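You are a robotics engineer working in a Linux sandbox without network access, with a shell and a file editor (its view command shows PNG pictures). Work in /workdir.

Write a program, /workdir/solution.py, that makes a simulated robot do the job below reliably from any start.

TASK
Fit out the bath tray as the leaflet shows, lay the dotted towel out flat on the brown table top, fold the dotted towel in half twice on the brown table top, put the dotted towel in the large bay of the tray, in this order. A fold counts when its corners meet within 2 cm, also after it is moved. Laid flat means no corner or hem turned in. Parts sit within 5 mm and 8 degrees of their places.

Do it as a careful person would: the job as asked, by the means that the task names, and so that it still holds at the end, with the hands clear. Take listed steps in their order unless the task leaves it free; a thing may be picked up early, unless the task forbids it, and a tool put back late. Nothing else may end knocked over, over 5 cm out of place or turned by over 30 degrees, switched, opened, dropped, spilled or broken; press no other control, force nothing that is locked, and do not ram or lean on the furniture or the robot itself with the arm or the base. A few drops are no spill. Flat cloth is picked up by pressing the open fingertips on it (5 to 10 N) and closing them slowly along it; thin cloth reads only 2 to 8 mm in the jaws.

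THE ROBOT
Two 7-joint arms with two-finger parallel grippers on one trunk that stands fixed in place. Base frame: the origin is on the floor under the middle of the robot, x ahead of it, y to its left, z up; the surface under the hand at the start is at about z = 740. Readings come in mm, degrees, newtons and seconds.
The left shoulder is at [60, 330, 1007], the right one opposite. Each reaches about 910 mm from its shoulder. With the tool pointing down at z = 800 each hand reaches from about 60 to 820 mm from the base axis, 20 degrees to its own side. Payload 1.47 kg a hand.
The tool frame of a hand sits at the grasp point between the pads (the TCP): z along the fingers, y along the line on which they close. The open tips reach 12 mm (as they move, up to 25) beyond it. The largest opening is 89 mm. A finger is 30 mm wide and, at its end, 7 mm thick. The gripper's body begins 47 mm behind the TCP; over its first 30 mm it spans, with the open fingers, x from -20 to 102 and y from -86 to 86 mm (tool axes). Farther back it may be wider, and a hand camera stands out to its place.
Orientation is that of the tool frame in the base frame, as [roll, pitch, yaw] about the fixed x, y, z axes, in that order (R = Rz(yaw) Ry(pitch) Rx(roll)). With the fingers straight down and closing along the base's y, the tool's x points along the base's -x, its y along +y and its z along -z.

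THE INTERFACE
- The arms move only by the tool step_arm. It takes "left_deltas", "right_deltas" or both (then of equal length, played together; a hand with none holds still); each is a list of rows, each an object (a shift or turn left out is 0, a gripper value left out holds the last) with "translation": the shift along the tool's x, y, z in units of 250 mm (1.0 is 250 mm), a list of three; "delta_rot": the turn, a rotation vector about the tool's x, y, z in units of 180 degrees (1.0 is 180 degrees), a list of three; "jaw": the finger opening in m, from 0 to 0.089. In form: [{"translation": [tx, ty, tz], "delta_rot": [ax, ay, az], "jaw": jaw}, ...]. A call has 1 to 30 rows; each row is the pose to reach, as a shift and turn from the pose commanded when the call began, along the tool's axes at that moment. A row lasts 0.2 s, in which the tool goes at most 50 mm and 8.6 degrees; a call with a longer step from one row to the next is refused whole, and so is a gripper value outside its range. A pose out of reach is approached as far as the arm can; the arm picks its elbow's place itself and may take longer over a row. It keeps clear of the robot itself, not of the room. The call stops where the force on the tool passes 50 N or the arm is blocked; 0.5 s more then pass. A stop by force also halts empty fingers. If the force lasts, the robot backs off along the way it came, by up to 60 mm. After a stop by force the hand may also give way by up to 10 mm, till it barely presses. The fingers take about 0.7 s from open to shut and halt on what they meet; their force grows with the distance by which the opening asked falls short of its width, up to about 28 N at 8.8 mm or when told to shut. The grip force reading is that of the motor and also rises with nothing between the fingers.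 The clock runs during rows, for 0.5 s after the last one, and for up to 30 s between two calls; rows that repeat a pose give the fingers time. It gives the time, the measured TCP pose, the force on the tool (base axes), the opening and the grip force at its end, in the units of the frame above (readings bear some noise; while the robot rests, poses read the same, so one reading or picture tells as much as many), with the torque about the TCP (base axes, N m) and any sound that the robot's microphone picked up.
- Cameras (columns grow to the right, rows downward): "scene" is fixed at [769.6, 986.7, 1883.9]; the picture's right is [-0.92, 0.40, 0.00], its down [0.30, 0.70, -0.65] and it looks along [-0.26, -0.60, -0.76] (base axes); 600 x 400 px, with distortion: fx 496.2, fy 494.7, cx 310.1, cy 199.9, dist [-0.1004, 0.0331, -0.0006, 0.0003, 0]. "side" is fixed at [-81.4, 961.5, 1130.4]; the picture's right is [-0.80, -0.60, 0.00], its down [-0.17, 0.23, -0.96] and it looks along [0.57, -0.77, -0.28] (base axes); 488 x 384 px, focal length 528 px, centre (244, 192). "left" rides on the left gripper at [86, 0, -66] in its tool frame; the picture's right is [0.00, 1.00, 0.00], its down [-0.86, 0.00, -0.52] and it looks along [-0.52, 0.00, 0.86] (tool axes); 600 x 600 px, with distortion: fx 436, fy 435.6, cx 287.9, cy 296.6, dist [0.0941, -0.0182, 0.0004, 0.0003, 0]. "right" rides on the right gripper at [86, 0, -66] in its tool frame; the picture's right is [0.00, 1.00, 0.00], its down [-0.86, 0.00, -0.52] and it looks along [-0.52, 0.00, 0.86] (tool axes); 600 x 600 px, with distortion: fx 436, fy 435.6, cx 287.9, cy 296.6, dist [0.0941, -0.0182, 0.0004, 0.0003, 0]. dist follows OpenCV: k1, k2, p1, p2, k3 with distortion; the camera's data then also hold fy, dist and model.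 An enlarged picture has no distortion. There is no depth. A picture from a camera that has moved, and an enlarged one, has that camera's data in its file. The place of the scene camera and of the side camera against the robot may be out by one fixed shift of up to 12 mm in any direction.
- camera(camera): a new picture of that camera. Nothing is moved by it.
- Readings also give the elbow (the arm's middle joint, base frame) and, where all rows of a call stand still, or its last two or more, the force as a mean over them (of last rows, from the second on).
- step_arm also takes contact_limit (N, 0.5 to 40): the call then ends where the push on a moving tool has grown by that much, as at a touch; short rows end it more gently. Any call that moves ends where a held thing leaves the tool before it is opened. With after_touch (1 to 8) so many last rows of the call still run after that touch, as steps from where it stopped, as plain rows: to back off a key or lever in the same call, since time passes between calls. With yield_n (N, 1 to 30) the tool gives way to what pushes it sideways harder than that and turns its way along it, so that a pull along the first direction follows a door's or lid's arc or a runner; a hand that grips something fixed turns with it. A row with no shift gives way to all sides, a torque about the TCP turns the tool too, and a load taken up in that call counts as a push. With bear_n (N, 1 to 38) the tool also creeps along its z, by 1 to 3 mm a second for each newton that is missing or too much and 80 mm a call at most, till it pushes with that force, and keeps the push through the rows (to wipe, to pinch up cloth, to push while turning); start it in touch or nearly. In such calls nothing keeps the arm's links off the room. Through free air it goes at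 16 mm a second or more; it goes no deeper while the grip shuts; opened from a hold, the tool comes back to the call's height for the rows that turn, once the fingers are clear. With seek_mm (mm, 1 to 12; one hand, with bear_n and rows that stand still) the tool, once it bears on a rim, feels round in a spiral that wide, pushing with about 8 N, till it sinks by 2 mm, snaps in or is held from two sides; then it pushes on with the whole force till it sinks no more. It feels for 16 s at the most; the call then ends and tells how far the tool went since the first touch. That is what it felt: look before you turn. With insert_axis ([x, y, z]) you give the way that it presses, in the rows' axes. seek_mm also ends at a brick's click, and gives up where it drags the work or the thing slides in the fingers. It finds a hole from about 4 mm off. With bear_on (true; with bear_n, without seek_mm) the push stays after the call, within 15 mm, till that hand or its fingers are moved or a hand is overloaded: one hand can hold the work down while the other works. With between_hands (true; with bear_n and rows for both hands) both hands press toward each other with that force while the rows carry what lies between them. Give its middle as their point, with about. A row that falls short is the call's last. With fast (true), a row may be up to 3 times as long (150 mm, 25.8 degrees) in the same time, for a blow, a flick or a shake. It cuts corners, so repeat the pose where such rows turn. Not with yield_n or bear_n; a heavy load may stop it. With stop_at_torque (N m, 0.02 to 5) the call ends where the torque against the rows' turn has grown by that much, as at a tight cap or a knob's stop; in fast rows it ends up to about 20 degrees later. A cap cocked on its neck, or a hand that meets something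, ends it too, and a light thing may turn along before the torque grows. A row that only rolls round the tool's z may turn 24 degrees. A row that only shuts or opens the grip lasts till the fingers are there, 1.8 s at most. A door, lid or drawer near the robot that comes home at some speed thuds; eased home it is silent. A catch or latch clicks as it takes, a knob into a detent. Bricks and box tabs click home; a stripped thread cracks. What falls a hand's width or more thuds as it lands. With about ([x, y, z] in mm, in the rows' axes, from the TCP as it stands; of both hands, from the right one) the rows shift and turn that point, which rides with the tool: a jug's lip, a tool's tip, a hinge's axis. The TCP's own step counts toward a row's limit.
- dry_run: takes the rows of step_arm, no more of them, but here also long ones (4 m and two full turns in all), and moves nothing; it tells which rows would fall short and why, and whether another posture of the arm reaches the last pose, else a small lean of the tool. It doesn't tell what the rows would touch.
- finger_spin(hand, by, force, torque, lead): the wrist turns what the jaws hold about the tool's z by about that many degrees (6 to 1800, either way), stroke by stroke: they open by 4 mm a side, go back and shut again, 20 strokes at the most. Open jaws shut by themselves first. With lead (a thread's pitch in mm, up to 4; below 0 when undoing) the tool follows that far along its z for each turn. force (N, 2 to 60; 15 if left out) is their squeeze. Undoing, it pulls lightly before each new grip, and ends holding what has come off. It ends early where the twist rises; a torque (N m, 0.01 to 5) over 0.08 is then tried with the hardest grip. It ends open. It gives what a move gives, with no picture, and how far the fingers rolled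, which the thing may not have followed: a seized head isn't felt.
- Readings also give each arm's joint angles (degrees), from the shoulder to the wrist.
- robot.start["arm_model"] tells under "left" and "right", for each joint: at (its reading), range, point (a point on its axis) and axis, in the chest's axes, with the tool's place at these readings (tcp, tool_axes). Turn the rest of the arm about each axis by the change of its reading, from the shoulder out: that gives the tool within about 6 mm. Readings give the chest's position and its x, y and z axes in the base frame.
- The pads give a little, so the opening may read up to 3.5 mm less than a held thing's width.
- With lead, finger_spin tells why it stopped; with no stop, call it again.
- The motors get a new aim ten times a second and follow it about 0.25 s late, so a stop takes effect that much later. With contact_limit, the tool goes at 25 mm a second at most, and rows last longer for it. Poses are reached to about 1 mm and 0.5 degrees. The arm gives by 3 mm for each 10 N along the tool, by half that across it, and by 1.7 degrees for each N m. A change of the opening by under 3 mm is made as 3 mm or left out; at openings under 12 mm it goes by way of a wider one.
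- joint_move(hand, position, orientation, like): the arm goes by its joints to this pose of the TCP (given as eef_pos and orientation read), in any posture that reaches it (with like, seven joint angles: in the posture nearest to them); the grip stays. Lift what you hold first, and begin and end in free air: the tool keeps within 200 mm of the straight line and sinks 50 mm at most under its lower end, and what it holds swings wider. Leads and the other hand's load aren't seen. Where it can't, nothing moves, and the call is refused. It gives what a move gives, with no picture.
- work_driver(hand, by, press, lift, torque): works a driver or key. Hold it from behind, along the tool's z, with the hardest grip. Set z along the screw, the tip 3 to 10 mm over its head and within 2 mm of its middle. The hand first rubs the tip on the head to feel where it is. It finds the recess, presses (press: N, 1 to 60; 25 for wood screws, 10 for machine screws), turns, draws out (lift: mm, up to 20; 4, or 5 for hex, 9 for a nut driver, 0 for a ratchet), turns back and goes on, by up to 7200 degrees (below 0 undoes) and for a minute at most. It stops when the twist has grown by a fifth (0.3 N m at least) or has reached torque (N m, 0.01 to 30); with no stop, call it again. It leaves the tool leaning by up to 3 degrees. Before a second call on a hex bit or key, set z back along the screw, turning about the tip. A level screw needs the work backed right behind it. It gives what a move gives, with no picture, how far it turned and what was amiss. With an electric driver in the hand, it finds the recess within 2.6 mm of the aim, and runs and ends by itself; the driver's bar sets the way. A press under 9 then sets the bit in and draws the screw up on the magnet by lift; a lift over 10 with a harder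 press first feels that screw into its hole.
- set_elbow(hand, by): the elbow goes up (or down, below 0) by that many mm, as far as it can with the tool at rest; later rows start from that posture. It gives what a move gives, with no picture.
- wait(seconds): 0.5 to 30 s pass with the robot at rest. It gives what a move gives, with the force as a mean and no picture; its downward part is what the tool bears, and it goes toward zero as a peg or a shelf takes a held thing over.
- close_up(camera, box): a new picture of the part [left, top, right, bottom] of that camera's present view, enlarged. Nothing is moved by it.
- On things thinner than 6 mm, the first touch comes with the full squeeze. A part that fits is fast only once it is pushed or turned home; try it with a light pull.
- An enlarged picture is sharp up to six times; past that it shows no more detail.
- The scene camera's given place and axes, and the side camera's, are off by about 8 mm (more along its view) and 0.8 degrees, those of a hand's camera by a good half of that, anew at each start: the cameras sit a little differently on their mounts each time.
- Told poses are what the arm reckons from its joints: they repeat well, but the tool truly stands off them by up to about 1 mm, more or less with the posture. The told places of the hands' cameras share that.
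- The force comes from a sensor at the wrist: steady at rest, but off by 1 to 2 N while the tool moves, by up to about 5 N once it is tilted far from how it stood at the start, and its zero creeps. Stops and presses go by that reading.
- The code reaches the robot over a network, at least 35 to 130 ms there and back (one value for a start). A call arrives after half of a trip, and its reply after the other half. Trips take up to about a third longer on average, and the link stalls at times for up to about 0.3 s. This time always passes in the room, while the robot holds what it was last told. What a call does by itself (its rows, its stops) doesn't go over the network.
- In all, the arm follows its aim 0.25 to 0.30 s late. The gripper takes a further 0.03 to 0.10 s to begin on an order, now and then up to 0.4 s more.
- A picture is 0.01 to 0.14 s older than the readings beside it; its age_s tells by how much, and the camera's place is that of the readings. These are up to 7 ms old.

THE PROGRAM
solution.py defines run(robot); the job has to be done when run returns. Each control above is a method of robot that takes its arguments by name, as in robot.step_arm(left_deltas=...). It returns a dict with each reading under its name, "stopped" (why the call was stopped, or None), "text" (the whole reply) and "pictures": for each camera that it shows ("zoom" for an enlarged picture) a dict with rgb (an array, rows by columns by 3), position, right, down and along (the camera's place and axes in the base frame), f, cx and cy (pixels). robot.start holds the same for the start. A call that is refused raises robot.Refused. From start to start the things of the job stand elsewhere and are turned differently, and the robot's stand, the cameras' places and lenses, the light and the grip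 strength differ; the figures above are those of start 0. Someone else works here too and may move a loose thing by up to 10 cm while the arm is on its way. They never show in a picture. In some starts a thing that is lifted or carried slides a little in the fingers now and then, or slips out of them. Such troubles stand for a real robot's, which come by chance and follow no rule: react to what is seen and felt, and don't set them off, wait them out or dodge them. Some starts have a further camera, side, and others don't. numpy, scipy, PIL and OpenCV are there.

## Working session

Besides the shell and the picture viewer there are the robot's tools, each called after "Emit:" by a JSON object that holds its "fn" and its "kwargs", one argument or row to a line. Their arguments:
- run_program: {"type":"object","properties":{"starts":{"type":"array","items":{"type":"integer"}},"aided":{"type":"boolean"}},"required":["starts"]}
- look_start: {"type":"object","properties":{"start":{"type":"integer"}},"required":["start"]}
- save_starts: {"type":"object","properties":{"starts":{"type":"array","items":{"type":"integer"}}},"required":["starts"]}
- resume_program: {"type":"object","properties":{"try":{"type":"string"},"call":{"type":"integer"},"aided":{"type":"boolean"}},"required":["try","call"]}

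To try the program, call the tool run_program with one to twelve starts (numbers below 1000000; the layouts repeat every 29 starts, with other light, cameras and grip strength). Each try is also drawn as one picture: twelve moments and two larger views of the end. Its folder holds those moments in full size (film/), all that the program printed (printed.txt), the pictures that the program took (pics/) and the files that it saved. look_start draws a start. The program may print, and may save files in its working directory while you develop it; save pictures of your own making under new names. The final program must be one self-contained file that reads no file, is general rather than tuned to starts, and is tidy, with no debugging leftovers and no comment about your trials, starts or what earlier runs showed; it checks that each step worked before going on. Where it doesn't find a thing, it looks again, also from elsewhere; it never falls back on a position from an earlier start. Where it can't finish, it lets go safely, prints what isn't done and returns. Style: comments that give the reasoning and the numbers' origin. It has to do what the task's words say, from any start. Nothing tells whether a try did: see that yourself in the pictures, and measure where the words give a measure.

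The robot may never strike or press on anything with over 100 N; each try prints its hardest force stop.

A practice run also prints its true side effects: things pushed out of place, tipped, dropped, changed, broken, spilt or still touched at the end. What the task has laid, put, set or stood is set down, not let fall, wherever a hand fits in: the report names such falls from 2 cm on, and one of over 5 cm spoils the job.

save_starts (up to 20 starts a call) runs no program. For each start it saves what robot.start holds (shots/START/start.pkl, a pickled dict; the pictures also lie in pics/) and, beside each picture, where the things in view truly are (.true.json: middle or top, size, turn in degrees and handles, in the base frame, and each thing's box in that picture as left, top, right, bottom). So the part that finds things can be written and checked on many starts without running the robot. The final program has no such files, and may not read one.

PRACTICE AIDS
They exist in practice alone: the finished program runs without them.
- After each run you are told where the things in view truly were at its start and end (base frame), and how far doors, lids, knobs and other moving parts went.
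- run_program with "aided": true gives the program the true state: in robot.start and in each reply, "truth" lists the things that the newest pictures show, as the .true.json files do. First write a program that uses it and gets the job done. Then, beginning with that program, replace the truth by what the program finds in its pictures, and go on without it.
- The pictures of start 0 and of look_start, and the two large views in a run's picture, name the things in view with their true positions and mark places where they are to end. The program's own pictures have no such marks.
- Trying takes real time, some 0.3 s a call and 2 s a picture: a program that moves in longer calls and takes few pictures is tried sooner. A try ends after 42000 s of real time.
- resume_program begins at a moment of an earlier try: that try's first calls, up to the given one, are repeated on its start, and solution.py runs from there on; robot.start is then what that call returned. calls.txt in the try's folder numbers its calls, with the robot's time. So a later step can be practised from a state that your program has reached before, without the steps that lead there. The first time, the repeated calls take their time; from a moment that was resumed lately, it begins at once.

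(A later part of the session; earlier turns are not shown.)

```bash
cd /workdir; cat exp/w3.py; cat tools/dev.py; cat src/a_rig.py
```

```text
def gaps(tag, look=None):
    if look: _D['cell'].look(look)
    c = np.array(true('dotted towel')['own_corners'], float); print('PEEK', tag, c.astype(int), 'gap', norm(c[:, None] - c).max(), 'xy', norm((c[:, None] - c)[..., :2]).max())
_tbf = Folder.take_by_faces
def take_by_faces(self, corners, grasps, top):
    _tbf(self, corners, grasps, top); gaps('shut w %.1f' % self.cell.opening('right'), 'right')
Folder.take_by_faces = take_by_faces
_carry = Folder.carry
def carry(self, ways, step=30):
    w = ways['right']; _carry(self, {'right': w[:6]}, step); pk(self.cell, 'hang'); _carry(self, {'right': w[6:]}, step); gaps('laid', 'right')
Folder.carry = carry
def run(robot):
    cell, f = resumed(robot, RUN); f.refolds = 0; cell.view_tray = lambda: None
    m = np.array([419., -28])
    for _ in range(2): f.swivel(m, m, -90, TABLE + 4 * LAYER)
    s = f.stow
    while s == f.stow: s = s()
    f.overview(400, 754); gaps('end')
RUN, LIMIT, PICS = '048', 900, 0

# ---- development logging (never part of the final file)
import os as _os, sys as _sys, time as _time, pickle as _pickle, traceback as _tb
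START = int(_os.getcwd().split('start')[-1].split('_')[0]) if 'start' in _os.getcwd() else 0
_log = open('log.txt', 'w', buffering=1); _D = dict(n=0, truth=None, t0=_time.time(), t=0, views=0, cell=None)
np.set_printoptions(precision=1, suppress=True, linewidth=250)
_NAMES = {'bottle stand': STAND, 'blue soap dish': DISH, 'yuzu soap': SOAP, 'small body wash bottle': GREEN, 'small conditioner bottle': PLAIN, 'small shampoo bottle': ORANGE, 'cypress bath tray': TRAY}
def _s(a):
    if isinstance(a, Thing): return f'<{a.shape.name} {_s(a.centre)} y{a.yaw:.1f} t{np.degrees(np.arccos(np.clip(a.axes[2,2],-1,1))):.1f} s{a.score:.2f}>'
    if isinstance(a, (Solid, Bottle)): return a.name
    if isinstance(a, Tip): return f'<{"pt" if a.hems is None else "C" + "-+"[int(np.linalg.det(a.hems) > 0)]} {a.place[0]:.0f},{a.place[1]:.0f} a{angle_of(a.inward):.0f} s{a.score:.2f} f{a.free:.1f}>'
    if isinstance(a, Pinch): return f'{a.hand}:[{_s(a.tip)},{a.facing:.0f}] {a.opening:.0f}'
    if isinstance(a, Scoop): return f'{a.hand}:S[{_s(a.tip)},{a.facing:.0f}] l{a.lean} b{a.bite:.0f}'
    if isinstance(a, View): return f'view{a.number}'
    if isinstance(a, np.ndarray): return f'array{a.shape}' if a.size > 24 else _s(a.tolist())
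    if isinstance(a, (list, tuple)): return '[' + ','.join(_s(x) for x in a) + ']'
    if isinstance(a, dict): return '{' + ','.join(f'{_s(k)}:{_s(v)}' for k, v in a.items()) + '}'
    if isinstance(a, (float, np.floating)): return f'{a:.1f}'
    return str(a)[:300] if not isinstance(a, str) else a
def print(*a): _log.write(f'[{_D["n"]} {_D["t"]:.0f}s {_time.time()-_D["t0"]:.0f}r] ' + ' '.join(_s(x) for x in a) + '\n')
def true(name):
    for t in _D['truth'] or ():
        if t['name'] == name or _NAMES.get(t['name']) is name: return t
def _tr(shape):
    t = true(shape)
    return f"true{_s(t['centre'])} y{t['yaw']+90} t{t['tilt']}" if t else ''
def _wrap(owner, name, after=None, quiet=False):
    f = getattr(owner, name)
    def g(self, *a, **k):
        if not quiet: print('>', name, *a, *([k] if k else []))
        r = f(self, *a, **k)
        if after: after(self, r, *a, **k)
        return r
    setattr(owner, name, g)
def _called(self, r, control, **k):
    _D['n'] += 1; _D['t'] = r.get('time_s', _D['t']); _D['cell'] = self
    if r.get('truth'): _D['truth'] = r['truth']
    if _time.time() - _D['t0'] > globals().get('LIMIT', 900): raise RuntimeError('dev time limit')
    if control != 'camera':
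        hs = [h for h in SIDE if h + '_deltas' in k or k.get('hand') == h]
        print('  .', control[:5], *[f"{h[0]}{len(k.get(h+'_deltas',[]))} {_s(self.pose(h))} F{_s(self.force(h))} w{self.opening(h)} g{self.readings[h+'_finger_force']:.0f} q{[round(v) for v in self.readings[h+'_joint angles']]}".replace(', ', ',') for h in hs])
        for h in getattr(self, 'loads', ()):
            t = true(self.loads[h].shape)
            if t: print('  . load off', (np.array(t['centre']) - self.load_at(h, self.pose(h)).centre) @ self.axes(h), 'tilt', t['tilt'])
    if r.get('stopped'): print('  . stopped:', r['stopped'][:90])
    if 'seek_mm' in k: print('  seek:', r['text'][-260:].replace(chr(10), ' '))
def _looked(self, v, hand):
    v.number = _D['views']; _D['views'] += 1
    _os.makedirs('views', exist_ok=True)
    pic = dict(v.picture); pic['rgb'] = cv2.imencode('.png', pic['rgb'])[1]
    _pickle.dump(dict(pic=pic, hand=hand, pos=self.place(hand), rot=self.axes(hand), w=self.opening(hand), mount=v.camera.mount, tones=v.camera.table_tones, truth=_D['truth'], n=_D['n'],
                      things={k.name: (t.centre, t.axes) for k, t in self.things.items()}, loads={h: (t.shape.name, t.centre, t.axes) for h, t in self.loads.items()}), open(f'views/{v.number}.pkl', 'wb'))
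    print('  look', hand, v)
def save_state(cell):
    _pickle.dump(dict(cams={h: (c.mount, c.table_tones) for h, c in cell.cameras.items()}, things={k.name: (t.centre, t.axes) for k, t in cell.things.items()}, leaflet=cell.leaflet, heap=cell.heap, edge=cell.table_edge), open('state.pkl', 'wb'))
def load_state(cell, f):
    s = _pickle.load(open(f, 'rb')); by = {k.name: k for k in _NAMES.values()}
    for h, (m, t) in s['cams'].items(): cell.cameras[h].mount, cell.cameras[h].table_tones = m, t
    cell.things = {by[n]: Thing(by[n], *v) for n, v in s['things'].items()}; cell.leaflet, cell.heap, cell.table_edge = s['leaflet'], s['heap'], s['edge']
_wrap(Arms, 'call', _called, True); _wrap(Cell, 'look', _looked, True)
_wrap(Cell, 'recheck', lambda s, r, v, k: print('  recheck', r, s.things[k], _tr(k)), True)
_wrap(Cell, 'matches', lambda s, r, v, k, rests: print('  matches', k, r[:4], _tr(k)), True)
_wrap(Cell, 'examine', lambda s, r, k, p: print('  examined', k, s.things.get(k), _tr(k)))
_wrap(Cell, 'survey', lambda s, r: (save_state(s), print('surveyed', {h: c.mount for h, c in s.cameras.items()}, 'edge', s.table_edge, 'leaflet', s.leaflet[[0, 29], :2], *[f'\n      {_s(t)} {_tr(k)}' for k, t in s.things.items()])))
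for _n in ('pick', 'set_down', 'insert', 'plan_tipping', 'recover'): _wrap(Fitter, _n)
_wrap(Fitter, 'lower', lambda s, r, *a: print('  lowered to', r), True)
_wrap(Fitter, 'fit_out', lambda s, r: (save_state(s.cell), print('FITTED')), True)
_wrap(Fitter, 'is_seated', lambda s, r, step: print('SEATED' if r else 'NOT SEATED', s.seat(*step), _tr(step[0])), True)
_confirm = confirm
def confirm(view, guess, radius, covers=(), freedom=RESTING, least=0.6):
    t = _confirm(view, guess, radius, covers, freedom, least)
    if freedom is not RESTING or least in (0.1, 0.4): print('  confirm', view, t, 'shift', t.centre - guess.centre, _tr(t.shape))
    return t
def _tw():
    t = true('dotted towel'); return f"{_s(np.array(t['own_corners']).astype(int))} open {t['lies_open']} top {t.get('top_z')} " + str({k: v for k, v in t.items() if k not in ('name', 'centre', 'corners', 'own_corners', 'lies_open', 'top_z', 'box')} or '') if t else ''
_wrap(Folder, 'overview', lambda s, r, *a: print('TOP', r.plan.view, f'area {r.area / LONG / SHORT:.3f}', _tw(), 'frame', np.array([t.place for t in r.frame()]).round().astype(int), 'sides', sides(r.frame()).round().astype(int), 'blunt', [round(t.missing) for t in r.frame()], 'tips', r.tips()[:4]), True)
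_wrap(Folder, 'close_on', lambda s, r, p: print('PINCHED', {p.hand: s.cell.opening(p.hand)}))
_wrap(Folder, 'stretch', lambda s, r: print('STRETCHED', r, {h: s.cell.opening(h) for h in s.holds}), True)
_wrap(Folder, 'find_room', lambda s, r: (save_state(s.cell), print('ROOM', r, r - [s.cell.table_edge + SHORT, s.cell.things[TRAY].centre[1] + 143])), True)
for _n in ('shake_out', 'take', 'take_by_faces', 'withdraw', 'let_go', 'recover', 'spread', 'smooth', 'iron', 'slide', 'draw_out', 'lay_open', 'fold', 'fold_again', 'unfold', 'stow', 'swivel', 'inspect'): _wrap(Folder, _n)
#HOOKS
_run = run
def run(robot):
    _D['truth'] = robot.start.get('truth'); _D['t0'] = _time.time()
    try: _run(robot)
    except Exception: print(_tb.format_exc()); _sys.stdout.write('EXC\n')
    print('END')
"""Fit out the bath tray, lay the dotted towel flat, fold it twice and stow it in the tray.

Everything is found with the two hand cameras: the fixed cameras stand anywhere in the room
and are often hidden by the arms. Lengths are in mm, angles in degrees, forces in N, and
places are in the base frame unless a comment says otherwise.
"""
import contextlib
import itertools

import cv2
import numpy as np
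from scipy.optimize import least_squares
from scipy.spatial import cKDTree
from scipy.spatial.transform import Rotation

TABLE = 740.0                       # height of the table top, from the robot's description
SIDE = {'left': 1, 'right': -1}     # sign of y on each arm's own side
OTHER = {'left': 'right', 'right': 'left'}
UP = np.array([0.0, 0.0, 1.0])
OPEN = 89.0                         # the largest finger opening


class Trouble(Exception):
    """A step did not work; the caller looks again and tries anew."""


# A picture that shows nothing of use can also upset the arithmetic of a fit.
TROUBLES = (Trouble, ValueError, cv2.error)


# ---------------------------------------------------------------------------------------------
# Geometry
# ---------------------------------------------------------------------------------------------

def norm(vector):
    return np.linalg.norm(vector, axis=-1)


def unit(vector):
    vector = np.asarray(vector, float)
    return vector / (norm(vector)[..., None] + 1e-12)


def angle_of(vector):
    return np.degrees(np.arctan2(vector[1], vector[0]))


def toward(angle):
    """The level unit vector(s) at this angle from the base's x."""
    return np.stack([np.cos(np.radians(angle)), np.sin(np.radians(angle))], -1)


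def wrap(angle, period=360):
    return (angle + period / 2) % period - period / 2


def turn(vector):
    """Rotation matrix for a rotation vector in degrees."""
    return cv2.Rodrigues(np.radians(np.asarray(vector, float)))[0]


def at_height(xy, z):
    """Level point(s), or the x and y of 3-D ones, put at height z."""
    xy = np.asarray(xy, float)[..., :2]
    return np.concatenate([xy, np.broadcast_to(z, xy.shape[:-1])[..., None]], -1)


def grid(*axes):
    return np.stack(np.meshgrid(*axes, indexing='ij'), -1).reshape(-1, len(axes)).astype(float)


# ---------------------------------------------------------------------------------------------
# The arms
#
# A pose is [x, y, z, heading, lean x, lean y]. The heading is the direction of the tool's -x
# (the way the hand camera looks) with the fingers down; the lean then tips the fingers toward
# the base's x and y. Headings are not wrapped: they follow the last joint through its range.
# ---------------------------------------------------------------------------------------------

def tool_axes(pose):
    return turn([pose[5], -pose[4], 0]) @ turn(UP * pose[3]) @ np.diag([-1.0, 1.0, -1.0])


def pose_from(place, axes, near):
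    """The pose with these tool axes whose heading is within half a turn of `near`."""
    lean = unit(axes[:2, 2]) * np.degrees(np.arccos(np.clip(-axes[2, 2], -1, 1)))
    heading = angle_of(-turn([-lean[1], lean[0], 0]) @ axes[:, 0])
    return np.array([*place, near + wrap(heading - near), *lean])


def shifted(pose, shift):
    return np.array([*(np.asarray(pose[:3]) + shift), *pose[3:]])


def lifted_to(pose, z):
    return np.array([pose[0], pose[1], z, *pose[3:]])


def tip_length(opening):
    """How far the tips reach past the TCP: they swing on 55 mm links, from 12 (open) to 25."""
    return np.sqrt(55 ** 2 - (opening / 2 - 9) ** 2) - 30


def shoulder(hand):
    return np.array([60.0, SIDE[hand] * 330.0, 1007.0])


def wrist_roll(hand, pose):
    """About the last joint's angle; it is 0 with the camera on the side away from the shoulder."""
    return SIDE[hand] * (pose[3] - angle_of(pose[:3] - shoulder(hand))) - 180


def in_range(hand, pose):
    """The same pose, with the heading that lies within the last joint's one turn."""
    pose = np.array(pose, float)
    roll = wrist_roll(hand, pose)
    pose[3] += SIDE[hand] * (wrap(roll) - roll)
    return pose


def off_the_stops(hand, pose):
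    """About the same pose, turned back as far as needed to keep the last joint off its stops."""
    roll = wrist_roll(hand, pose)
    return pose + np.eye(6)[3] * SIDE[hand] * (np.clip(roll, -158, 158) - roll)


def spare_reach(hand, pose):
    """How much farther the arm could stretch.

    From arm_model: the wrist's centre lies 247 behind the TCP and 76 to the shoulder's side of
    the tool's axis, and upper arm and forearm are 649 long together.
    """
    along = tool_axes(pose)[:, 2]
    back = shoulder(hand) - (pose[:3] - 247 * along)
    return 649 - norm(back - 76 * unit(back - along * (back @ along)))


def reachable(hand, pose):
    """Neither stretched out nor folded up, and 10 degrees short of the last joint's stops."""
    return 5 < spare_reach(hand, pose) < 505 and abs(wrist_roll(hand, pose)) < 165


class Arms:
    """Moves the hands through poses and keeps the latest readings."""

    def __init__(self, robot):
        self.robot = robot
        self.readings = robot.start

    def call(self, control, **arguments):
        try:
            reply = getattr(self.robot, control)(**arguments)
        except self.robot.Refused as refusal:
            raise Trouble(f'{control} was refused: {refusal}') from refusal
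        if 'left_eef_pos' in reply:
            self.readings = reply
        return reply

    def place(self, hand):
        return np.array(self.readings[hand + '_eef_pos'])

    def axes(self, hand):
        angles = self.readings[hand + '_orientation']
        return Rotation.from_euler('xyz', angles, degrees=True).as_matrix()

    def opening(self, hand):
        return self.readings[hand + '_gripper_width']

    def force(self, hand):
        return np.array(self.readings[hand + '_contact_force'])

    def pose(self, hand):
        roll = self.readings[hand + '_joint angles'][6]
        near = angle_of(self.place(hand) - shoulder(hand)) + SIDE[hand] * (180 + roll)
        return pose_from(self.place(hand), self.axes(hand), near)

    def row(self, hand, pose, opening):
        axes = self.axes(hand)
        spin = Rotation.from_matrix(axes.T @ tool_axes(pose)).as_rotvec() / np.pi
        row = {'translation': ((pose[:3] - self.place(hand)) @ axes / 250).tolist(),
               'delta_rot': spin.tolist()}
        if opening is not None:
            row['jaw'] = float(opening) / 1000
        return row

    def play(self, paths, openings, **options):
        """Run one pose a row, 30 rows a call; gives the reason if the robot stopped early."""
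        for first in range(0, len(openings), 30):
            part = slice(first, first + 30)
            rows = {hand + '_deltas': [self.row(hand, *aim)
                                       for aim in zip(path[part], openings[part])]
                    for hand, path in paths.items()}
            stopped = self.call('step_arm', **rows, **options)['stopped']
            if stopped:
                return stopped
        return None

    def glide(self, ways, step=45.0, opening=None, **options):
        """Move each hand in straight lines through its poses, the hands keeping in step.

        A row may go 50 mm and 8.6 degrees; the rest is room for the gap between the measured
        and the commanded pose.
        """
        ways = {hand: np.vstack([self.pose(hand), way]) for hand, way in ways.items()}
        legs = np.diff(list(ways.values()), axis=1)
        counts = np.maximum(norm(legs[..., :3]) / step,
                            (abs(legs[..., 3]) + norm(legs[..., 4:])) / 7.7).max(0)
        marks = np.concatenate([[0], np.cumsum(np.floor(counts) + 1)])
        ticks = np.arange(1, marks[-1] + 1)
        paths = {hand: np.stack([np.interp(ticks, marks, column) for column in way.T], 1)
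                 for hand, way in ways.items()}
        return self.play(paths, [opening] * len(ticks), **options)

    def move(self, ways, **options):
        """Glide, and insist on arriving."""
        stopped = self.glide(ways, **options)
        if stopped:
            raise Trouble(f'the move was stopped: {stopped}')
        for hand, way in ways.items():
            if norm(np.atleast_2d(way)[-1, :3] - self.place(hand)) > 12:
                raise Trouble(f'the {hand} hand fell short')

    def by_joints(self, hand, pose):
        """Go to a pose, or stay at it, with the elbow upright over the shoulder."""
        angles = Rotation.from_matrix(tool_axes(pose)).as_euler('xyz', degrees=True)
        bearing = -SIDE[hand] * angle_of(pose[:3] - shoulder(hand))
        self.call('joint_move', hand=hand, position=pose[:3].tolist(), orientation=angles.tolist(),
                  like=[float(bearing), -20, 0, 110, 0, 70, float(wrist_roll(hand, pose))])

    def mind_elbow(self, hand):
        """As the hand turns, its elbow drifts sideways and down, toward whatever stands there."""
        aside = toward(angle_of(self.place(hand) - shoulder(hand)) + 90)
        if abs((self.readings[hand + '_elbow'] - shoulder(hand))[:2] @ aside) > 120:
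            with contextlib.suppress(Trouble):
                self.call('set_elbow', hand=hand, by=300)

    def grip(self, opening, *hands):
        self.call('step_arm', **{hand + '_deltas': [{'jaw': opening / 1000}] for hand in hands})
```

```bash
cd /workdir; cat tools/dh.py; grep -h "Trying again" runs/04[78]*/log.txt | sed 's/^\[[^]]*\] //' | cut -c1-90 | sort | uniq -c | sort -rn | head -30; grep -n "no room to lay" runs/04[78]*/log.txt | head -8
```

```text
#!/usr/bin/env python3
"""dh.py RUN [from to]: compact digest of the towel phase"""
import sys,re,ast,numpy as np
L=open(f'/workdir/runs/{sys.argv[1]}/log.txt').read().split('\n'); a,b=(int(k) for k in (sys.argv[2:4] or (0,9999)))
V=0; on=False; out=[]; line=''
def C(l):
    m=re.search(r'(\[\[-?\d+,-?\d+,\d+\],.*?\]\])',l); return np.array(ast.literal_eval(m.group(1))) if m else None
def cs(c): return '|'.join(f'{p[0]},{p[1]}'+(f'^{p[2]-740}' if abs(p[2]-743)>6 else '') for p in c)
for l in L:
    m=re.match(r'\[(\d+) \d+s (\d+)r\] +(.*)',l)
    if not m: continue
    n,t,s=int(m.group(1)),m.group(2),m.group(3)
    if s.startswith('ROOM'): on=True; line=s
    if not on or not a<=n<=b: continue
    if s.startswith('TOP'):
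        out.append(line); g=re.search(r'view(\d+) area ([\d.]+)',s); ar=float(g.group(2))
        line=f'[{n}] v{g.group(1)} {ar:.2f} '+(cs(C(s))+' '+re.search(r'sides (\S+ blunt \S+)',s).group(1).replace('blunt ','') if ar>.85 or V else '')
    elif re.match(r'> (spread|smooth)',s): V=0
    elif re.match(r'> (fold_again|stow|inspect)',s): V=1; line+=' >'+s.split()[1]
    elif re.match(r'> (fold|iron|draw_out|lay_open|unfold|swivel|slide)( |$)',s): line+=' >'+s.split()[1]
    elif s.startswith('> take_by'): line+=' >faces'+''.join(re.findall(r' l(\d+)',s))
    elif s.startswith('> take ') : line+=' >take'+''.join(re.findall(r'<(C|p)',s))
    elif s.startswith('STRETCHED'): line+=' S'+s.split()[1].split('.')[0]
    elif s.startswith('Trying'): line+=' !!'+s[14:70]
    elif 'passed its limit' in s: line+=' !!F'+re.search(r'at (\d+) N',s).group(1)
    elif s.startswith('stray'): line+=' stray'+s.split()[1]
    elif s.startswith('PEEK held'): line+=' held '+cs(C(s))
    elif s.startswith('side') and V and 'side' not in line: line+=' side '+cs(C(s))
    V=globals().get('V',0)
print('\n'.join(out+[line]))
     54 Trying again: the bottle stand is no longer where it was.
     48 Trying again: there is no clear way for the right hand.
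     40 Trying again: the towel has moved.
     26 Trying again: there is no room to lay the towel.
     14 Trying again: the right hand fell short.
     10 Trying again: the towel was not caught at the edge of the table.
     10 Trying again: the soap was not found.
      9 Trying again: the hands cannot take the towel where it lies.
      9 Trying again: the green bottle does not go in.
      7 Trying again: the soap dish was not found.
      7 Trying again: the move was stopped: stopped in row 14 (right hand): the force on the tool 
      7 Trying again: the move was stopped: stopped in row 1 (right hand): the force on the tool p
      7 Trying again: the left hand fell short.
      6 Trying again: the white bottle has moved.
      5 Trying again: the towel offers no place to take it by.
      5 Trying again: the move was stopped: stopped in row 14 (left hand): the force on the tool p
      4 Trying again: the white bottle has moved between the fingers.
      4 Trying again: the fingers met something on their way to the orange bottle.
      3 Trying again: the soap dish has moved.
      3 Trying again: the move was stopped: stopped in row 15 (right hand): the force on the tool 
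      3 Trying again: the jaws did not close on the bottle stand.
      2 Trying again: there is no clear way for the left hand.
      2 Trying again: the white bottle does not go in.
      2 Trying again: the soap dish does not show between the fingers.
      2 Trying again: the move was stopped: stopped in row 4 (right hand): the held thing left the
      2 Trying again: the fingers met something on their way to the soap.
      2 Trying again: the fingers met something on their way to the soap dish.
      1 Trying again: the tray is no longer where it was.
      1 Trying again: the towel slipped out.
      1 Trying again: the soap is no longer where it was.
runs/047_start293/log.txt:1468:[679 1467s 1950r] Trying again: there is no room to lay the towel.
runs/047_start293/log.txt:1525:[717 1546s 2287r] Trying again: there is no room to lay the towel.
runs/047_start293/log.txt:1573:[749 1620s 2479r] Trying again: there is no room to lay the towel.
runs/047_start293/log.txt:1661:[805 1746s 2778r] Trying again: there is no room to lay the towel.
runs/047_start293/log.txt:1706:[833 1808s 2968r] Trying again: there is no room to lay the towel.
runs/047_start293/log.txt:1756:[866 1875s 3154r] Trying again: there is no room to lay the towel.
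runs/047_start293/log.txt:1845:[919 1978s 3374r] Trying again: there is no room to lay the towel.
runs/047_start293/log.txt:1896:[952 2049s 3627r] Trying again: there is no room to lay the towel.
```

```bash
cd /workdir; cat tools/sp.py; python3 tools/sp.py '048*' 2>&1 | cut -c1-220 | head -60
```

```text
#!/usr/bin/env python3
"""sp.py glob..: one line per run of the spreading rounds: held points (C=corner seen, p=outline point; corner no./distance), span, action, area"""
import sys,re,ast,glob,numpy as np
from collections import Counter,defaultdict
stats=defaultdict(list)
for g in sys.argv[1:]:
  for d in sorted(glob.glob(f'/workdir/runs/{g}')):
    out='';C=None;held={};cur=None;prev='heap'
    for l in open(d+'/log.txt'):
        s=l.split('] ',1)[-1].strip()
        if s.startswith('TOP'):
            m=re.search(r'area ([\d.]+) (\[\[.*?\]\])',s)
            if not m: continue
            C=np.array(ast.literal_eval(m.group(2))); a=float(m.group(1))
            if cur: out+=f'{cur}={a:.2f} '; stats[key].append(a); cur=None
        elif s.startswith('> close_on') and C is not None:
            m=re.search(r'(left|right):\[<(C|pt)\S* (-?\d+),(-?\d+)',s); p=np.array([int(m.group(3)),int(m.group(4))]); dd=np.linalg.norm(C[:,:2]-p,axis=1)
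            held[m.group(1)]=(m.group(2)[0],dd.argmin(),dd.min())
        elif s.startswith('STRETCHED'):
            span=float(s.split()[1]); cur=''.join(f'{t}{k if e<35 else "x"}' for t,k,e in (held.get(h,('?',0,99)) for h in ('left','right')))+f':{span:.0f}'
            ks=[held.get(h,('?',0,99)) for h in ('left','right')]
            rel='xx' if all(k[2]>=35 for k in ks) else 'cx' if any(k[2]>=35 for k in ks) else 'diag' if (ks[0][1]-ks[1][1])%2==0 else 'long' if {ks[0][1],ks[1][1]} in ({0,1},{2,3}) else 'short'
            key=(rel,'<235' if span<235 else '235-320' if span<320 else '320-400' if span<400 else '>400')
        elif s.startswith('> draw_out'): out+=(cur or '')+'D '; cur=None
        elif re.match(r'> fold( |$)',s): out+='FOLD '; cur=None
        elif s.startswith('> unfold'): out+='UNF '
    print(d[-12:].replace('_start',':'),out[:int(__import__("os").environ.get("W",420))])
for k,v in sorted(stats.items()): print(k,len(v),'flat',sum(a>.95 for a in v),'nearly',sum(.85<a<=.95 for a in v),'mean',np.mean(v).round(2))
048:296 pxC3:441=0.48 p1C3:440=0.54 p0C3:340=1.01 FOLD 
048:297 pxC3:273=0.47 C1C3:441=0.58 C0C3:347=1.01 FOLD UNF D C1px:383=0.60 C0px:400=0.59 C0C1:244=0.51 C2C1:359=0.71 p3px:245=0.49 C2Cx:247=0.45 p3Cx:365=0.51 p3C0:299=0.56 p2C0:439=0.38 pxp0:174D 
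048:298 p3p1:439=0.52 C2p1:352=0.93 C3C0:371=1.01 FOLD 
048:300 C3C1:439=0.59 C2C1:373=0.97 C2C1:337=0.92 FOLD UNF D 
048:302 p1C3:440=0.55 C0C3:348=1.00 FOLD 
048:304 C3px:376=0.41 D p2px:414=0.54 p2C1:364=1.02 FOLD UNF D p3px:340=0.27 pxpx:371=0.57 C2p1:312=0.63 p3px:421=0.42 pxC0:400=0.68 C1C0:236=0.44 p2C0:432=0.46 pxp0:346=0.64 C2p1:320=0.92 C3p0:326=0.94 
048:305 C3C1:440=0.58 C2C1:353=1.01 FOLD UNF p3p1:331=1.01 p3p1:340=0.94 p3p1:324=0.92 p3p1:321=0.92 p3p1:323=0.92 p3p1:322=0.93 p3p1:322=0.91 p3p1:321=0.85 C3p0:280=0.52 C2px:243=0.45 p3C0:374=0.69 C2px:234D C2px:369=0.
048:307 C3C1:441=0.54 C2C1:349=1.01 FOLD UNF p3p1:316=0.26 pxp0:399=0.30 D p2Cx:406=0.48 C2Cx:439=0.45 p3Cx:344=0.87 C2p1:338=0.99 C2p1:353=1.01 FOLD UNF p2p1:321=0.64 CxC0:418=0.65 p2C0:439=0.47 p3C0:339=0.40 C3p0:336=0
048:310 C3p1:439=0.52 C2p1:326=0.91 FOLD D UNF p3p0:335=0.99 FOLD FOLD UNF D UNF D UNF D pxCx:217D D D D UNF D UNF D D UNF D D D D D UNF D D UNF D D UNF D D D D D UNF D UNF D D UNF D D D D 
048:311 C3px:254=0.27 p3p1:439=0.57 C2p1:327=0.89 p3px:295=0.51 C2Cx:439=0.36 pxCx:401=0.40 C2Cx:439=0.41 C2px:317=0.51 p3p0:320=0.54 pxp0:425=0.59 pxC1:350=0.70 pxC0:255=0.50 C2C0:440=0.42 C1C0:268=0.65 C2p0:440=0.50 px
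048:316 p1p3:439=0.61 C0p3:349=1.00 FOLD UNF UNF UNF D D D UNF D UNF D C2px:295=0.31 C2p1:314=0.29 p2C3:237=0.51 C0C3:357=0.58 C1px:220D p1px:396=0.65 C0C3:348=1.00 FOLD 
048:320 p1C3:439=0.56 C0C3:349=1.02 FOLD UNF D p1px:324=0.66 C2p3:252=0.57 CxC0:271=0.64 C2C0:415=0.41 pxC0:364=0.54 pxpx:228D p2px:425=0.54 p2C0:439=0.49 p2p1:312=0.58 pxp1:400=0.49 C2p1:299=0.36 pxp1:416=0.34 
('cx', '235-320') 10 flat 0 nearly 0 mean 0.46
('cx', '320-400') 15 flat 0 nearly 1 mean 0.6
('cx', '>400') 13 flat 0 nearly 0 mean 0.5
('diag', '235-320') 1 flat 0 nearly 0 mean 0.26
('diag', '320-400') 8 flat 1 nearly 7 mean 0.92
('diag', '>400') 18 flat 0 nearly 0 mean 0.52
('long', '235-320') 6 flat 0 nearly 0 mean 0.55
('short', '235-320') 7 flat 0 nearly 0 mean 0.5
('short', '320-400') 27 flat 15 nearly 6 mean 0.89
('xx', '320-400') 1 flat 0 nearly 0 mean 0.57
('xx', '>400') 1 flat 0 nearly 0 mean 0.4
```

```bash
cd /workdir; python3 tools/dh.py 048_start310 | cut -c1-260 | head -24; grep -n "no room to lay" runs/048_start310/log.txt | head -3; n=$(grep -n "no room to lay" runs/048_start310/log.txt | head -1 | cut -d: -f1); sed -n "$((n-12)),$((n+22))p" runs/048_start310/log.txt | cut -c1-200
```

```text
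ROOM [668.1,13.5] [3.0,220.1]
[576] v137 0.24  >takepp S439 >lay_open
[609] v141 0.52  >takeC S325
[629] v143 0.91 365,28|666,-7|672,380|354,372 [315,322,373,394] [0,3,14,2] >iron
[636] v144 0.97 389,-37|695,-24|677,374|359,354 [308,322,399,397] [1,3,4,2] >slide
[647] v145 0.99 387,-35|696,-30|678,380|359,354 [310,321,397,414] [1,3,5,1] >slide
[658] v146 0.99 388,-45|694,-27|679,379|359,362 [309,324,415,409] [1,5,5,0] >fold >faces4545 >slide held 324,2^23|632,-6|646,398|326,402^18 stray[-5.8,24.8] stray[6.8,13.4] >fold_again
[686] v154 0.51 356,47|338,58^11|365,437|374,430 [165,158,389,412] [8,4,2,3] >faces45 >slide side 336,54^12|317,65|366,435|375,428 >draw_out !!there is no room to lay the towel. >fold_again
[708] v156 0.50 335,57^13|317,66|366,435|375,428 [165,158,379,412] [8,3,1,3] >unfold
[710] v157 0.51 335,57^13|317,66|366,435|375,428 [164,159,380,414] [6,4,1,3] >takepp S335
[737] v160 0.99 674,3|359,18^12|353,404|668,402 [314,318,386,405] [2,0,3,2] >slide
[748] v161 1.00 672,4|357,18^15|353,412|668,403 [316,320,397,403] [1,1,3,3] >slide
[759] v162 1.00 671,5|355,21^16|352,415|669,403 [316,320,398,403] [1,0,3,3] >slide
[770] v163 1.00 668,6|353,22^16|350,416|667,405^10 [317,321,398,405] [0,0,3,2] >fold >faces4545 >slide !!F65 !!the move was stopped: stopped in row 14 (left hand): the
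[798] v167 0.99 636,7|316,27|321,414^-11|635,410^11 [321,317,393,407] [3,4,2,1] >fold >faces4545 held 634,8|321,27^24|322,409^23|632,411^11 stray[9.2,26.6] stray[26.0,0.8] >fold_again
[818] v175 0.49 371,48|372,50^14|389,426|395,426 [159,158,382,414] [1,1,0,1] >faces45 >slide side 319,53^-9|317,55^10|396,427|401,426 >takep held 321,52^15|322,51^17|396,422|402,421 stray[29.6,8.0] >iron >stow
[856] v184 0.22 410,71^16|411,74|415,86|420,86 [172,162,201,144] [12,2,1,0] >unfold
[858] v185 0.22 410,71^16|411,74|415,86|420,86 [174,165,197,147] [12,3,1,1] >takep >draw_out !!there is no room to lay the towel. >unfold
[876] v188 0.21 421,40|429,45|425,69|428,70 [181,153,192,148] [16,0,1,3] >takep >draw_out !!there is no room to lay the towel. >unfold
[894] v191 0.21 413,38|421,40|415,65|418,66 [180,148,193,137] [16,2,3,3] >takep >draw_out !!there is no room to lay the towel.
[912] v194 0.20  >takepp S217 >draw_out !!there is no room to lay the towel. >draw_out
[935] v197 0.31  >takep !!there is no clear way for the left hand. >draw_out
[940] v198 0.27  >takep !!the towel has moved. >draw_out >unfold
[948] v200 0.06  >takep !!the hands cannot take the towel where it lies. >draw_out >unfold
1420:[697 1351s 2160r] Trying again: there is no room to lay the towel.
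1686:[865 1711s 2940r] Trying again: there is no room to lay the towel.
1715:[883 1745s 2997r] Trying again: there is no room to lay the towel.
[691 1332s 2131r]   . step_ r6 [379.1,88.2,767.0,-179.7,0.3,-0.1] F[-0.1,0.6,2.3] w0.0 g23 q[25,32,29,115,-24,40,69]
[691 1332s 2131r]   . stopped: stopped in row 6 (right hand): the force on the tool changed by as much as was asked; the 
[692 1335s 2139r]   . step_ r8 [358.3,86.6,782.0,-180.2,-0.4,-0.3] F[0.0,0.2,0.8] w0.0 g22 q[25,28,31,118,-21,40,69]
[693 1336s 2139r]   . step_ r2 [359.1,87.0,856.2,-179.9,0.2,0.0] F[-0.1,0.0,0.4] w0.0 g22 q[22,19,35,116,-14,49,64]
[694 1342s 2143r]   . step_ r30 [375.0,18.3,850.2,-0.2,0.2,45.1] F[-0.1,-2.1,2.4] w88.8 g0 q[-48,47,75,148,-42,3,-123]
[695 1342s 2144r]   look right view155
[695 1342s 2144r]   side [317.1,51.1] [0.0,3.6] [[336,54,752],[317,65,748],[366,435,741],[375,428,744]]
[696 1347s 2149r]   . step_ r20 [320.3,97.8,785.2,0.2,-0.2,45.0] F[0.1,-2.1,2.4] w88.8 g0 q[-6,40,47,145,-32,-21,-120]
[697 1351s 2160r]   . step_ r16 [319.9,59.6,762.0,0.1,-0.1,45.0] F[0.0,-1.9,2.7] w1.7 g22 q[-10,43,45,149,-33,-24,-127]
[697 1351s 2160r] > take
[697 1351s 2160r] > shake_out
[697 1351s 2160r] > draw_out right
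[697 1351s 2160r] Trying again: there is no room to lay the towel.
[697 1351s 2160r] > recover
[698 1352s 2163r]   . step_ r1 [319.9,59.6,762.0,0.1,-0.1,45.0] F[-0.1,-2.1,2.7] w29.7 g0 q[-10,43,45,149,-33,-24,-127]
[699 1354s 2165r]   . step_ r5 [320.7,23.0,889.8,0.0,0.0,45.0] F[0.0,-2.0,2.3] w29.7 g0 q[-58,44,89,155,-47,4,-112]
[700 1355s 2166r]   . set_e r0 [320.1,23.7,890.1,0.1,-0.1,45.1] F[0.1,-2.0,2.6] w29.7 g0 q[-61,35,105,158,18,1,-161]
[701 1360s 2168r]   . step_ r18 [379.2,-490.3,1020.8,-86.5,-0.3,-0.0] F[-0.4,0.3,0.9] w88.8 g0 q[-150,35,136,130,-24,79,-97]
[702 1364s 2171r]   . joint r0 [379.6,-490.1,1021.2,-86.5,-0.3,-0.0] F[-0.3,0.3,0.9] w88.8 g0 q[-12,-24,-12,131,-5,73,-115]
[703 1366s 2172r]   . step_ l2 [381.1,540.4,1099.1,233.1,0.0,-0.0] F[-0.1,0.6,-0.1] w88.8 g0 q[-14,-19,-15,114,-5,85,24] r2 [379.7,-490.0,1099.3,-86.5,-0.3,-0.0] F[-0.3,0.3,0.9] w88.8 g0 q[-12,-23,-12
[704 1369s 2174r]   . joint r0 [461.9,-330.1,1128.0,-179.9,19.9,-0.2] F[-1.6,-0.1,1.3] w88.8 g0 q[-14,-31,10,125,7,66,-6]
[705 1371s 2175r]   . joint l0 [461.8,331.0,1129.1,180.0,20.0,-0.0] F[-0.5,0.6,-0.4] w88.8 g0 q[-13,-31,9,125,7,66,-6]
[705 1371s 2175r] > fold_again
[706 1373s 2177r]   . step_ r7 [379.4,-489.2,1019.0,-206.5,0.1,0.3] F[-0.9,0.2,0.9] w88.8 g0 q[-26,-24,-1,131,0,72,0]
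[707 1374s 2177r]   . step_ l3 [430.3,218.5,1080.4,179.9,21.1,-0.1] F[-0.4,1.0,-0.2] w88.8 g0 q[-8,-37,21,136,10,59,8]
[708 1374s 2178r]   look left view156
[708 1374s 2179r]   tops [<C- 332,52 a29 s1.00 f0.2>,<C- 502,92 a149 s0.73 f0.4>,<C+ 376,431 a-47 s1.00 f0.0>,<C+ 350,106 a-63 s0.92 f0.0>,<C- 352,136 a28 s0.92 f0.0>,<C- 365,156 a39 s0.80 f0.0>,<C+ 3
[708 1374s 2179r] TOP view156 area 0.502 [[335,57,753],[317,66,746],[366,435,741],[375,428,744]] open 0.49 top 778.0  frame [[312,59],[367,434],[472,16],[525,425]] sides [165,158,379,412] blunt [8,3,1
[708 1374s 2179r] > unfold
[709 1377s 2180r]   . step_ l2 [352.2,231.8,1081.3,179.8,20.9,0.0] F[-0.3,0.7,-0.2] w88.8 g0 q[-3,-54,18,144,11,67,8]
[710 1377s 2181r]   look left view157
[710 1377s 2182r]   tops [<C- 333,51 a30 s1.00 f0.2>,<C+ 376,432 a-47 s1.00 f0.0>,<C+ 350,105 a-63 s0.92 f0.0>,<C- 368,168 a41 s0.80 f0.0>,<C- 358,134 a30 s0.76 f0.0>,<C- 372,408 a-26 s0.73 f0.0>]
[710 1377s 2182r] TOP view157 area 0.511 [[335,57,753],[317,66,746],[366,435,741],[375,428,744]] open 0.49 top 778.0  frame [[316,58],[366,435],[474,15],[526,426]] sides [164,159,380,414] blunt [6,4,1
[710 1377s 2182r] > take right:[<pt 346,60 a37 s1.00 f0.0>,1] 46 left:[<pt 386,419 a-53 s1.00 f0.0>,-1] 46
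[711 1381s 2185r]   . step_ l10 [378.8,540.6,1019.1,232.0,0.0,-0.0] F[-0.4,1.0,-0.4] w88.8 g0 q[-30,-19,-3,127,-1,71,19]
```

```bash
cd /workdir; cat tools/vload.py | head -60; cat tools/mocktest.py | head -120
```

```text
import pickle,glob,time,sys,os
src=''.join(open(f).read() for f in sorted(glob.glob('/workdir/src/[a-y]_*.py')))
open('/tmp/all_src.py','w').write(src)
exec(compile(src,'/tmp/all_src.py','exec'))
from PIL import Image
NAMES={'bottle stand':STAND,'blue soap dish':DISH,'yuzu soap':SOAP,'small body wash bottle':GREEN,'small conditioner bottle':PLAIN,'small shampoo bottle':ORANGE,'cypress bath tray':TRAY}
def true_things(truth):
    return {NAMES[t['name']]:Thing(NAMES[t['name']],t['centre'],turn(UP*(t['yaw']+90))) for t in truth if t['name'] in NAMES}
def load(d):
    S=[s for s in pickle.load(open(d+'/shots.pkl','rb')) if any(s['pic'].get('dist',[0]))]
    cams={h:Camera() for h in SIDE}; V=[]; T={}; raw={}
    for s in S:
        v=View(s['pic'],cams[s['hand']],s['pos'],s['rot'],s['w']); v.tag=s['tag']; V.append(v)
        if v.camera.table_tones is None: v.camera.table_tones=np.median(tones(v.rgb[:360]).reshape(-1,3),0)
        T.update(true_things(s['truth'])); raw.update({t['name']:t for t in s['truth']})
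    return V,T,raw
def draw(view,things,scale=1):
    im=cv2.resize(view.rgb.astype(np.uint8),None,fx=scale,fy=scale,interpolation=cv2.INTER_CUBIC)
    cs,_=cv2.findContours(view.open_sight,cv2.RETR_LIST,cv2.CHAIN_APPROX_NONE)
    cv2.drawContours(im,[c*scale for c in cs],-1,(255,0,255),1)
    for t in things:
        for p in view.project(t.world(visible_edges(view,t)[:,:3])):
            cv2.circle(im,tuple(int(round(k)) for k in (p+.5)*scale-.5),1,(255,0,0),-1)
    return im
def tile(ims,cols,f,w=None):
    if w: ims=[cv2.resize(i,(w,w*i.shape[0]//i.shape[1]),interpolation=cv2.INTER_AREA) for i in ims]
    H=max(i.shape[0] for i in ims); W=max(i.shape[1] for i in ims)
    ims=[np.pad(i,((0,H-i.shape[0]),(0,W-i.shape[1]),(0,0))) for i in ims]
    while len(ims)%cols: ims.append(ims[0]*0)
    Image.fromarray(np.vstack([np.hstack(ims[k:k+cols]) for k in range(0,len(ims),cols)])).save(f)
BY={k.name:k for k in NAMES.values()}
def view_of(d,n,cams=None):
    s=pickle.load(open(f'/workdir/runs/{d}/views/{n}.pkl','rb'))
    pic=dict(s['pic']); pic['rgb']=cv2.imdecode(pic['rgb'],1)
    if cams is None: c=Camera(); c.mount=s['mount']
    else: c=cams[s['hand']]
    c.table_tones=s['tones']
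    v=View(pic,c,s['pos'],s['rot'],s['w']); v.s=s; v.number=n
    v.things={BY[k]:Thing(BY[k],*t) for k,t in s['things'].items()}
    v.true=true_things(s['truth'] or []); v.raw={t['name']:t for t in s['truth'] or []}
    v.loads={h:Thing(BY[t[0]],s['pos']+s['rot']@t[1],s['rot']@t[2]) for h,t in s['loads'].items() if h==s['hand']}
    return v
np.set_printoptions(precision=2,suppress=True,linewidth=200)
def cell_of(run):
    """a Cell (without a robot) with the state saved by that run"""
    s=pickle.load(open(f'/workdir/runs/{run}/state.pkl','rb')); by={k.name:k for k in NAMES.values()}
    class R: start={}
    c=Cell(R()); c.things={by[n]:Thing(by[n],*v) for n,v in s['things'].items()}; c.leaflet,c.heap,c.table_edge=s['leaflet'],s['heap'],s['edge']
    for h,(m,t) in s['cams'].items(): c.cameras[h].mount,c.cameras[h].table_tones=m,t
    back,side=c.table_edge+700,c.things[TRAY].centre[1]-370
    c.walls=np.vstack([grid([back],np.arange(side,800,40),range(740,1400,40)),grid(np.arange(100,back,40),[side],range(740,1400,40))])
    return c
exec(open('/workdir/tools/mock.py').read())
import traceback
np.set_printoptions(suppress=True,linewidth=200)
for k,case in CASES.items():
    if len(sys.argv)>1 and str(k) not in sys.argv[1:]: continue
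    r,c=mock_cell(*case); t0=time.time(); f=Folder(c); c.view_tray=lambda: c.look_at('right', c.things[TRAY].world([-25, 95, 35]), 210, 180); print('##',k,case[:2],f.corner,f.corner-case[:2]-[320,0],'cpu %.1f'%(time.time()-t0),end=' ')
    r.towel=(f.corner+[-160,205],0.5,r.towel[2]); f.refolds=0
    _p=c.play
    def play(paths,op,**k):
        if sys._getframe(1).f_code.co_name=='iron': r.ironed+=len(paths)
        return _p(paths,op,**k)
    c.play=play; _i=f.iron
    def iron(e,*a,**k):
        r.ironed=0; _i(e,*a,**k)
        if r.ironed<len(e): r.log.append(f'call - ironed {r.ironed}/{len(e)}')
    f.iron=iron
    def attempt(name,fn):
        r.log.clear()
        try: fn()
        except Exception: print('\n   FAIL',name,[x.name for x in traceback.extract_tb(sys.exc_info()[2])][2:],sys.exc_info()[1],end=''); f.holds={}; [c.glide({h:lifted_to(c.pose(h),max(900,c.place(h)[2]))}) for h in SIDE]
        seen={}; [seen.setdefault(l.split()[1],l) for l in r.log]; [print('\n   ',name,l,end='') for l in list(seen.values())[:2]]
    FULL=os.environ.get('FULL'); globals()['SQUARE']=int(os.environ.get('SQ',1))
    for sp in (440,360,270,360) if FULL else ():
        r.spans=[sp]; attempt(f'spread{sp}',f.spread)
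    for h,i in (('left',1),('right',0)) if FULL else ():
        F=f.overview(520).frame(); c.park('left'); attempt('draw'+h,lambda:(f.take(Pinch(h,F[i],SIDE[h])),f.draw_out(h)))
    F=f.overview(520).frame()
    for a,b in ((0,1),(2,3)) if FULL else (): attempt(f'tug{a}{b}',lambda:f.slide({'right':F[a],'left':F[b]},{'right':[(0,-8)],'left':[(0,8)]}))
    [attempt('iron',lambda:f.iron(cs)) for cs in by_hands(F,range(4)) if FULL]
    off=np.array(eval(os.environ.get('OFF','0,0'))); r.towel=(r.towel[0]+off,0.5,r.towel[2])
    def slide(c_,s_,*a):
        _s(c_,s_,*a)
        r.towel=(r.towel[0]+list(s_.values())[0][-1],*r.towel[1:])
    _s=f.slide; f.slide=slide; Cloth.stray=lambda s,c: np.array([-1.,1.])
    _t=f.take_by_faces
    def tbf(t,g,*a): print([getattr(x,'lean') for x in g],end=''); _t(t,g,*a)
    f.take_by_faces=tbf
    _w=f.withdraw
    def wd(o): print('w',[int(norm(c.pose(h)[4:])) for h in o],end=' '); _w(o)
    f.withdraw=wd
    if FULL:
        keep=r.towel; r.spans=[376]; attempt('turnover',lambda:f.spread(f.overview().frame()[:2])); r.towel=keep
    attempt('fold1',lambda:r.log.append('call spread!') if f.smooth()==f.spread else 0); r.towel=(np.array([c.table_edge+100,f.corner[1]+205]),0.5,(160,410))
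    attempt('fold2',f.fold_again); r.towel=(f.centre.copy(),0.5,(160,205))
    _v=f.swivel
    def swv(m,g,a,t): _v(m,g,a,t); r.towel=(g.copy(),0.5,(205,160))
    f.swivel=swv; attempt('swivel',f.stow)
    _g=c.grip; c.grip=lambda o,*h:(print('g',c.pose('right')[4:].round(),end='') if o==26 else 0,_g(o,*h))
    attempt('stow',lambda:r.log.append('call notstowed!') if f.stow()!=f.inspect else 0)
    r.towel=(f.centre+[0,-40],0.5,(205,160)); attempt('inspect1',f.inspect); attempt('inspect',lambda:r.log.append('call unfold!') if f.inspect() else 0)
    attempt('unfold',f.unfold)
    print(' sim',round(r.t),'cpu',round(time.time()-t0))
```

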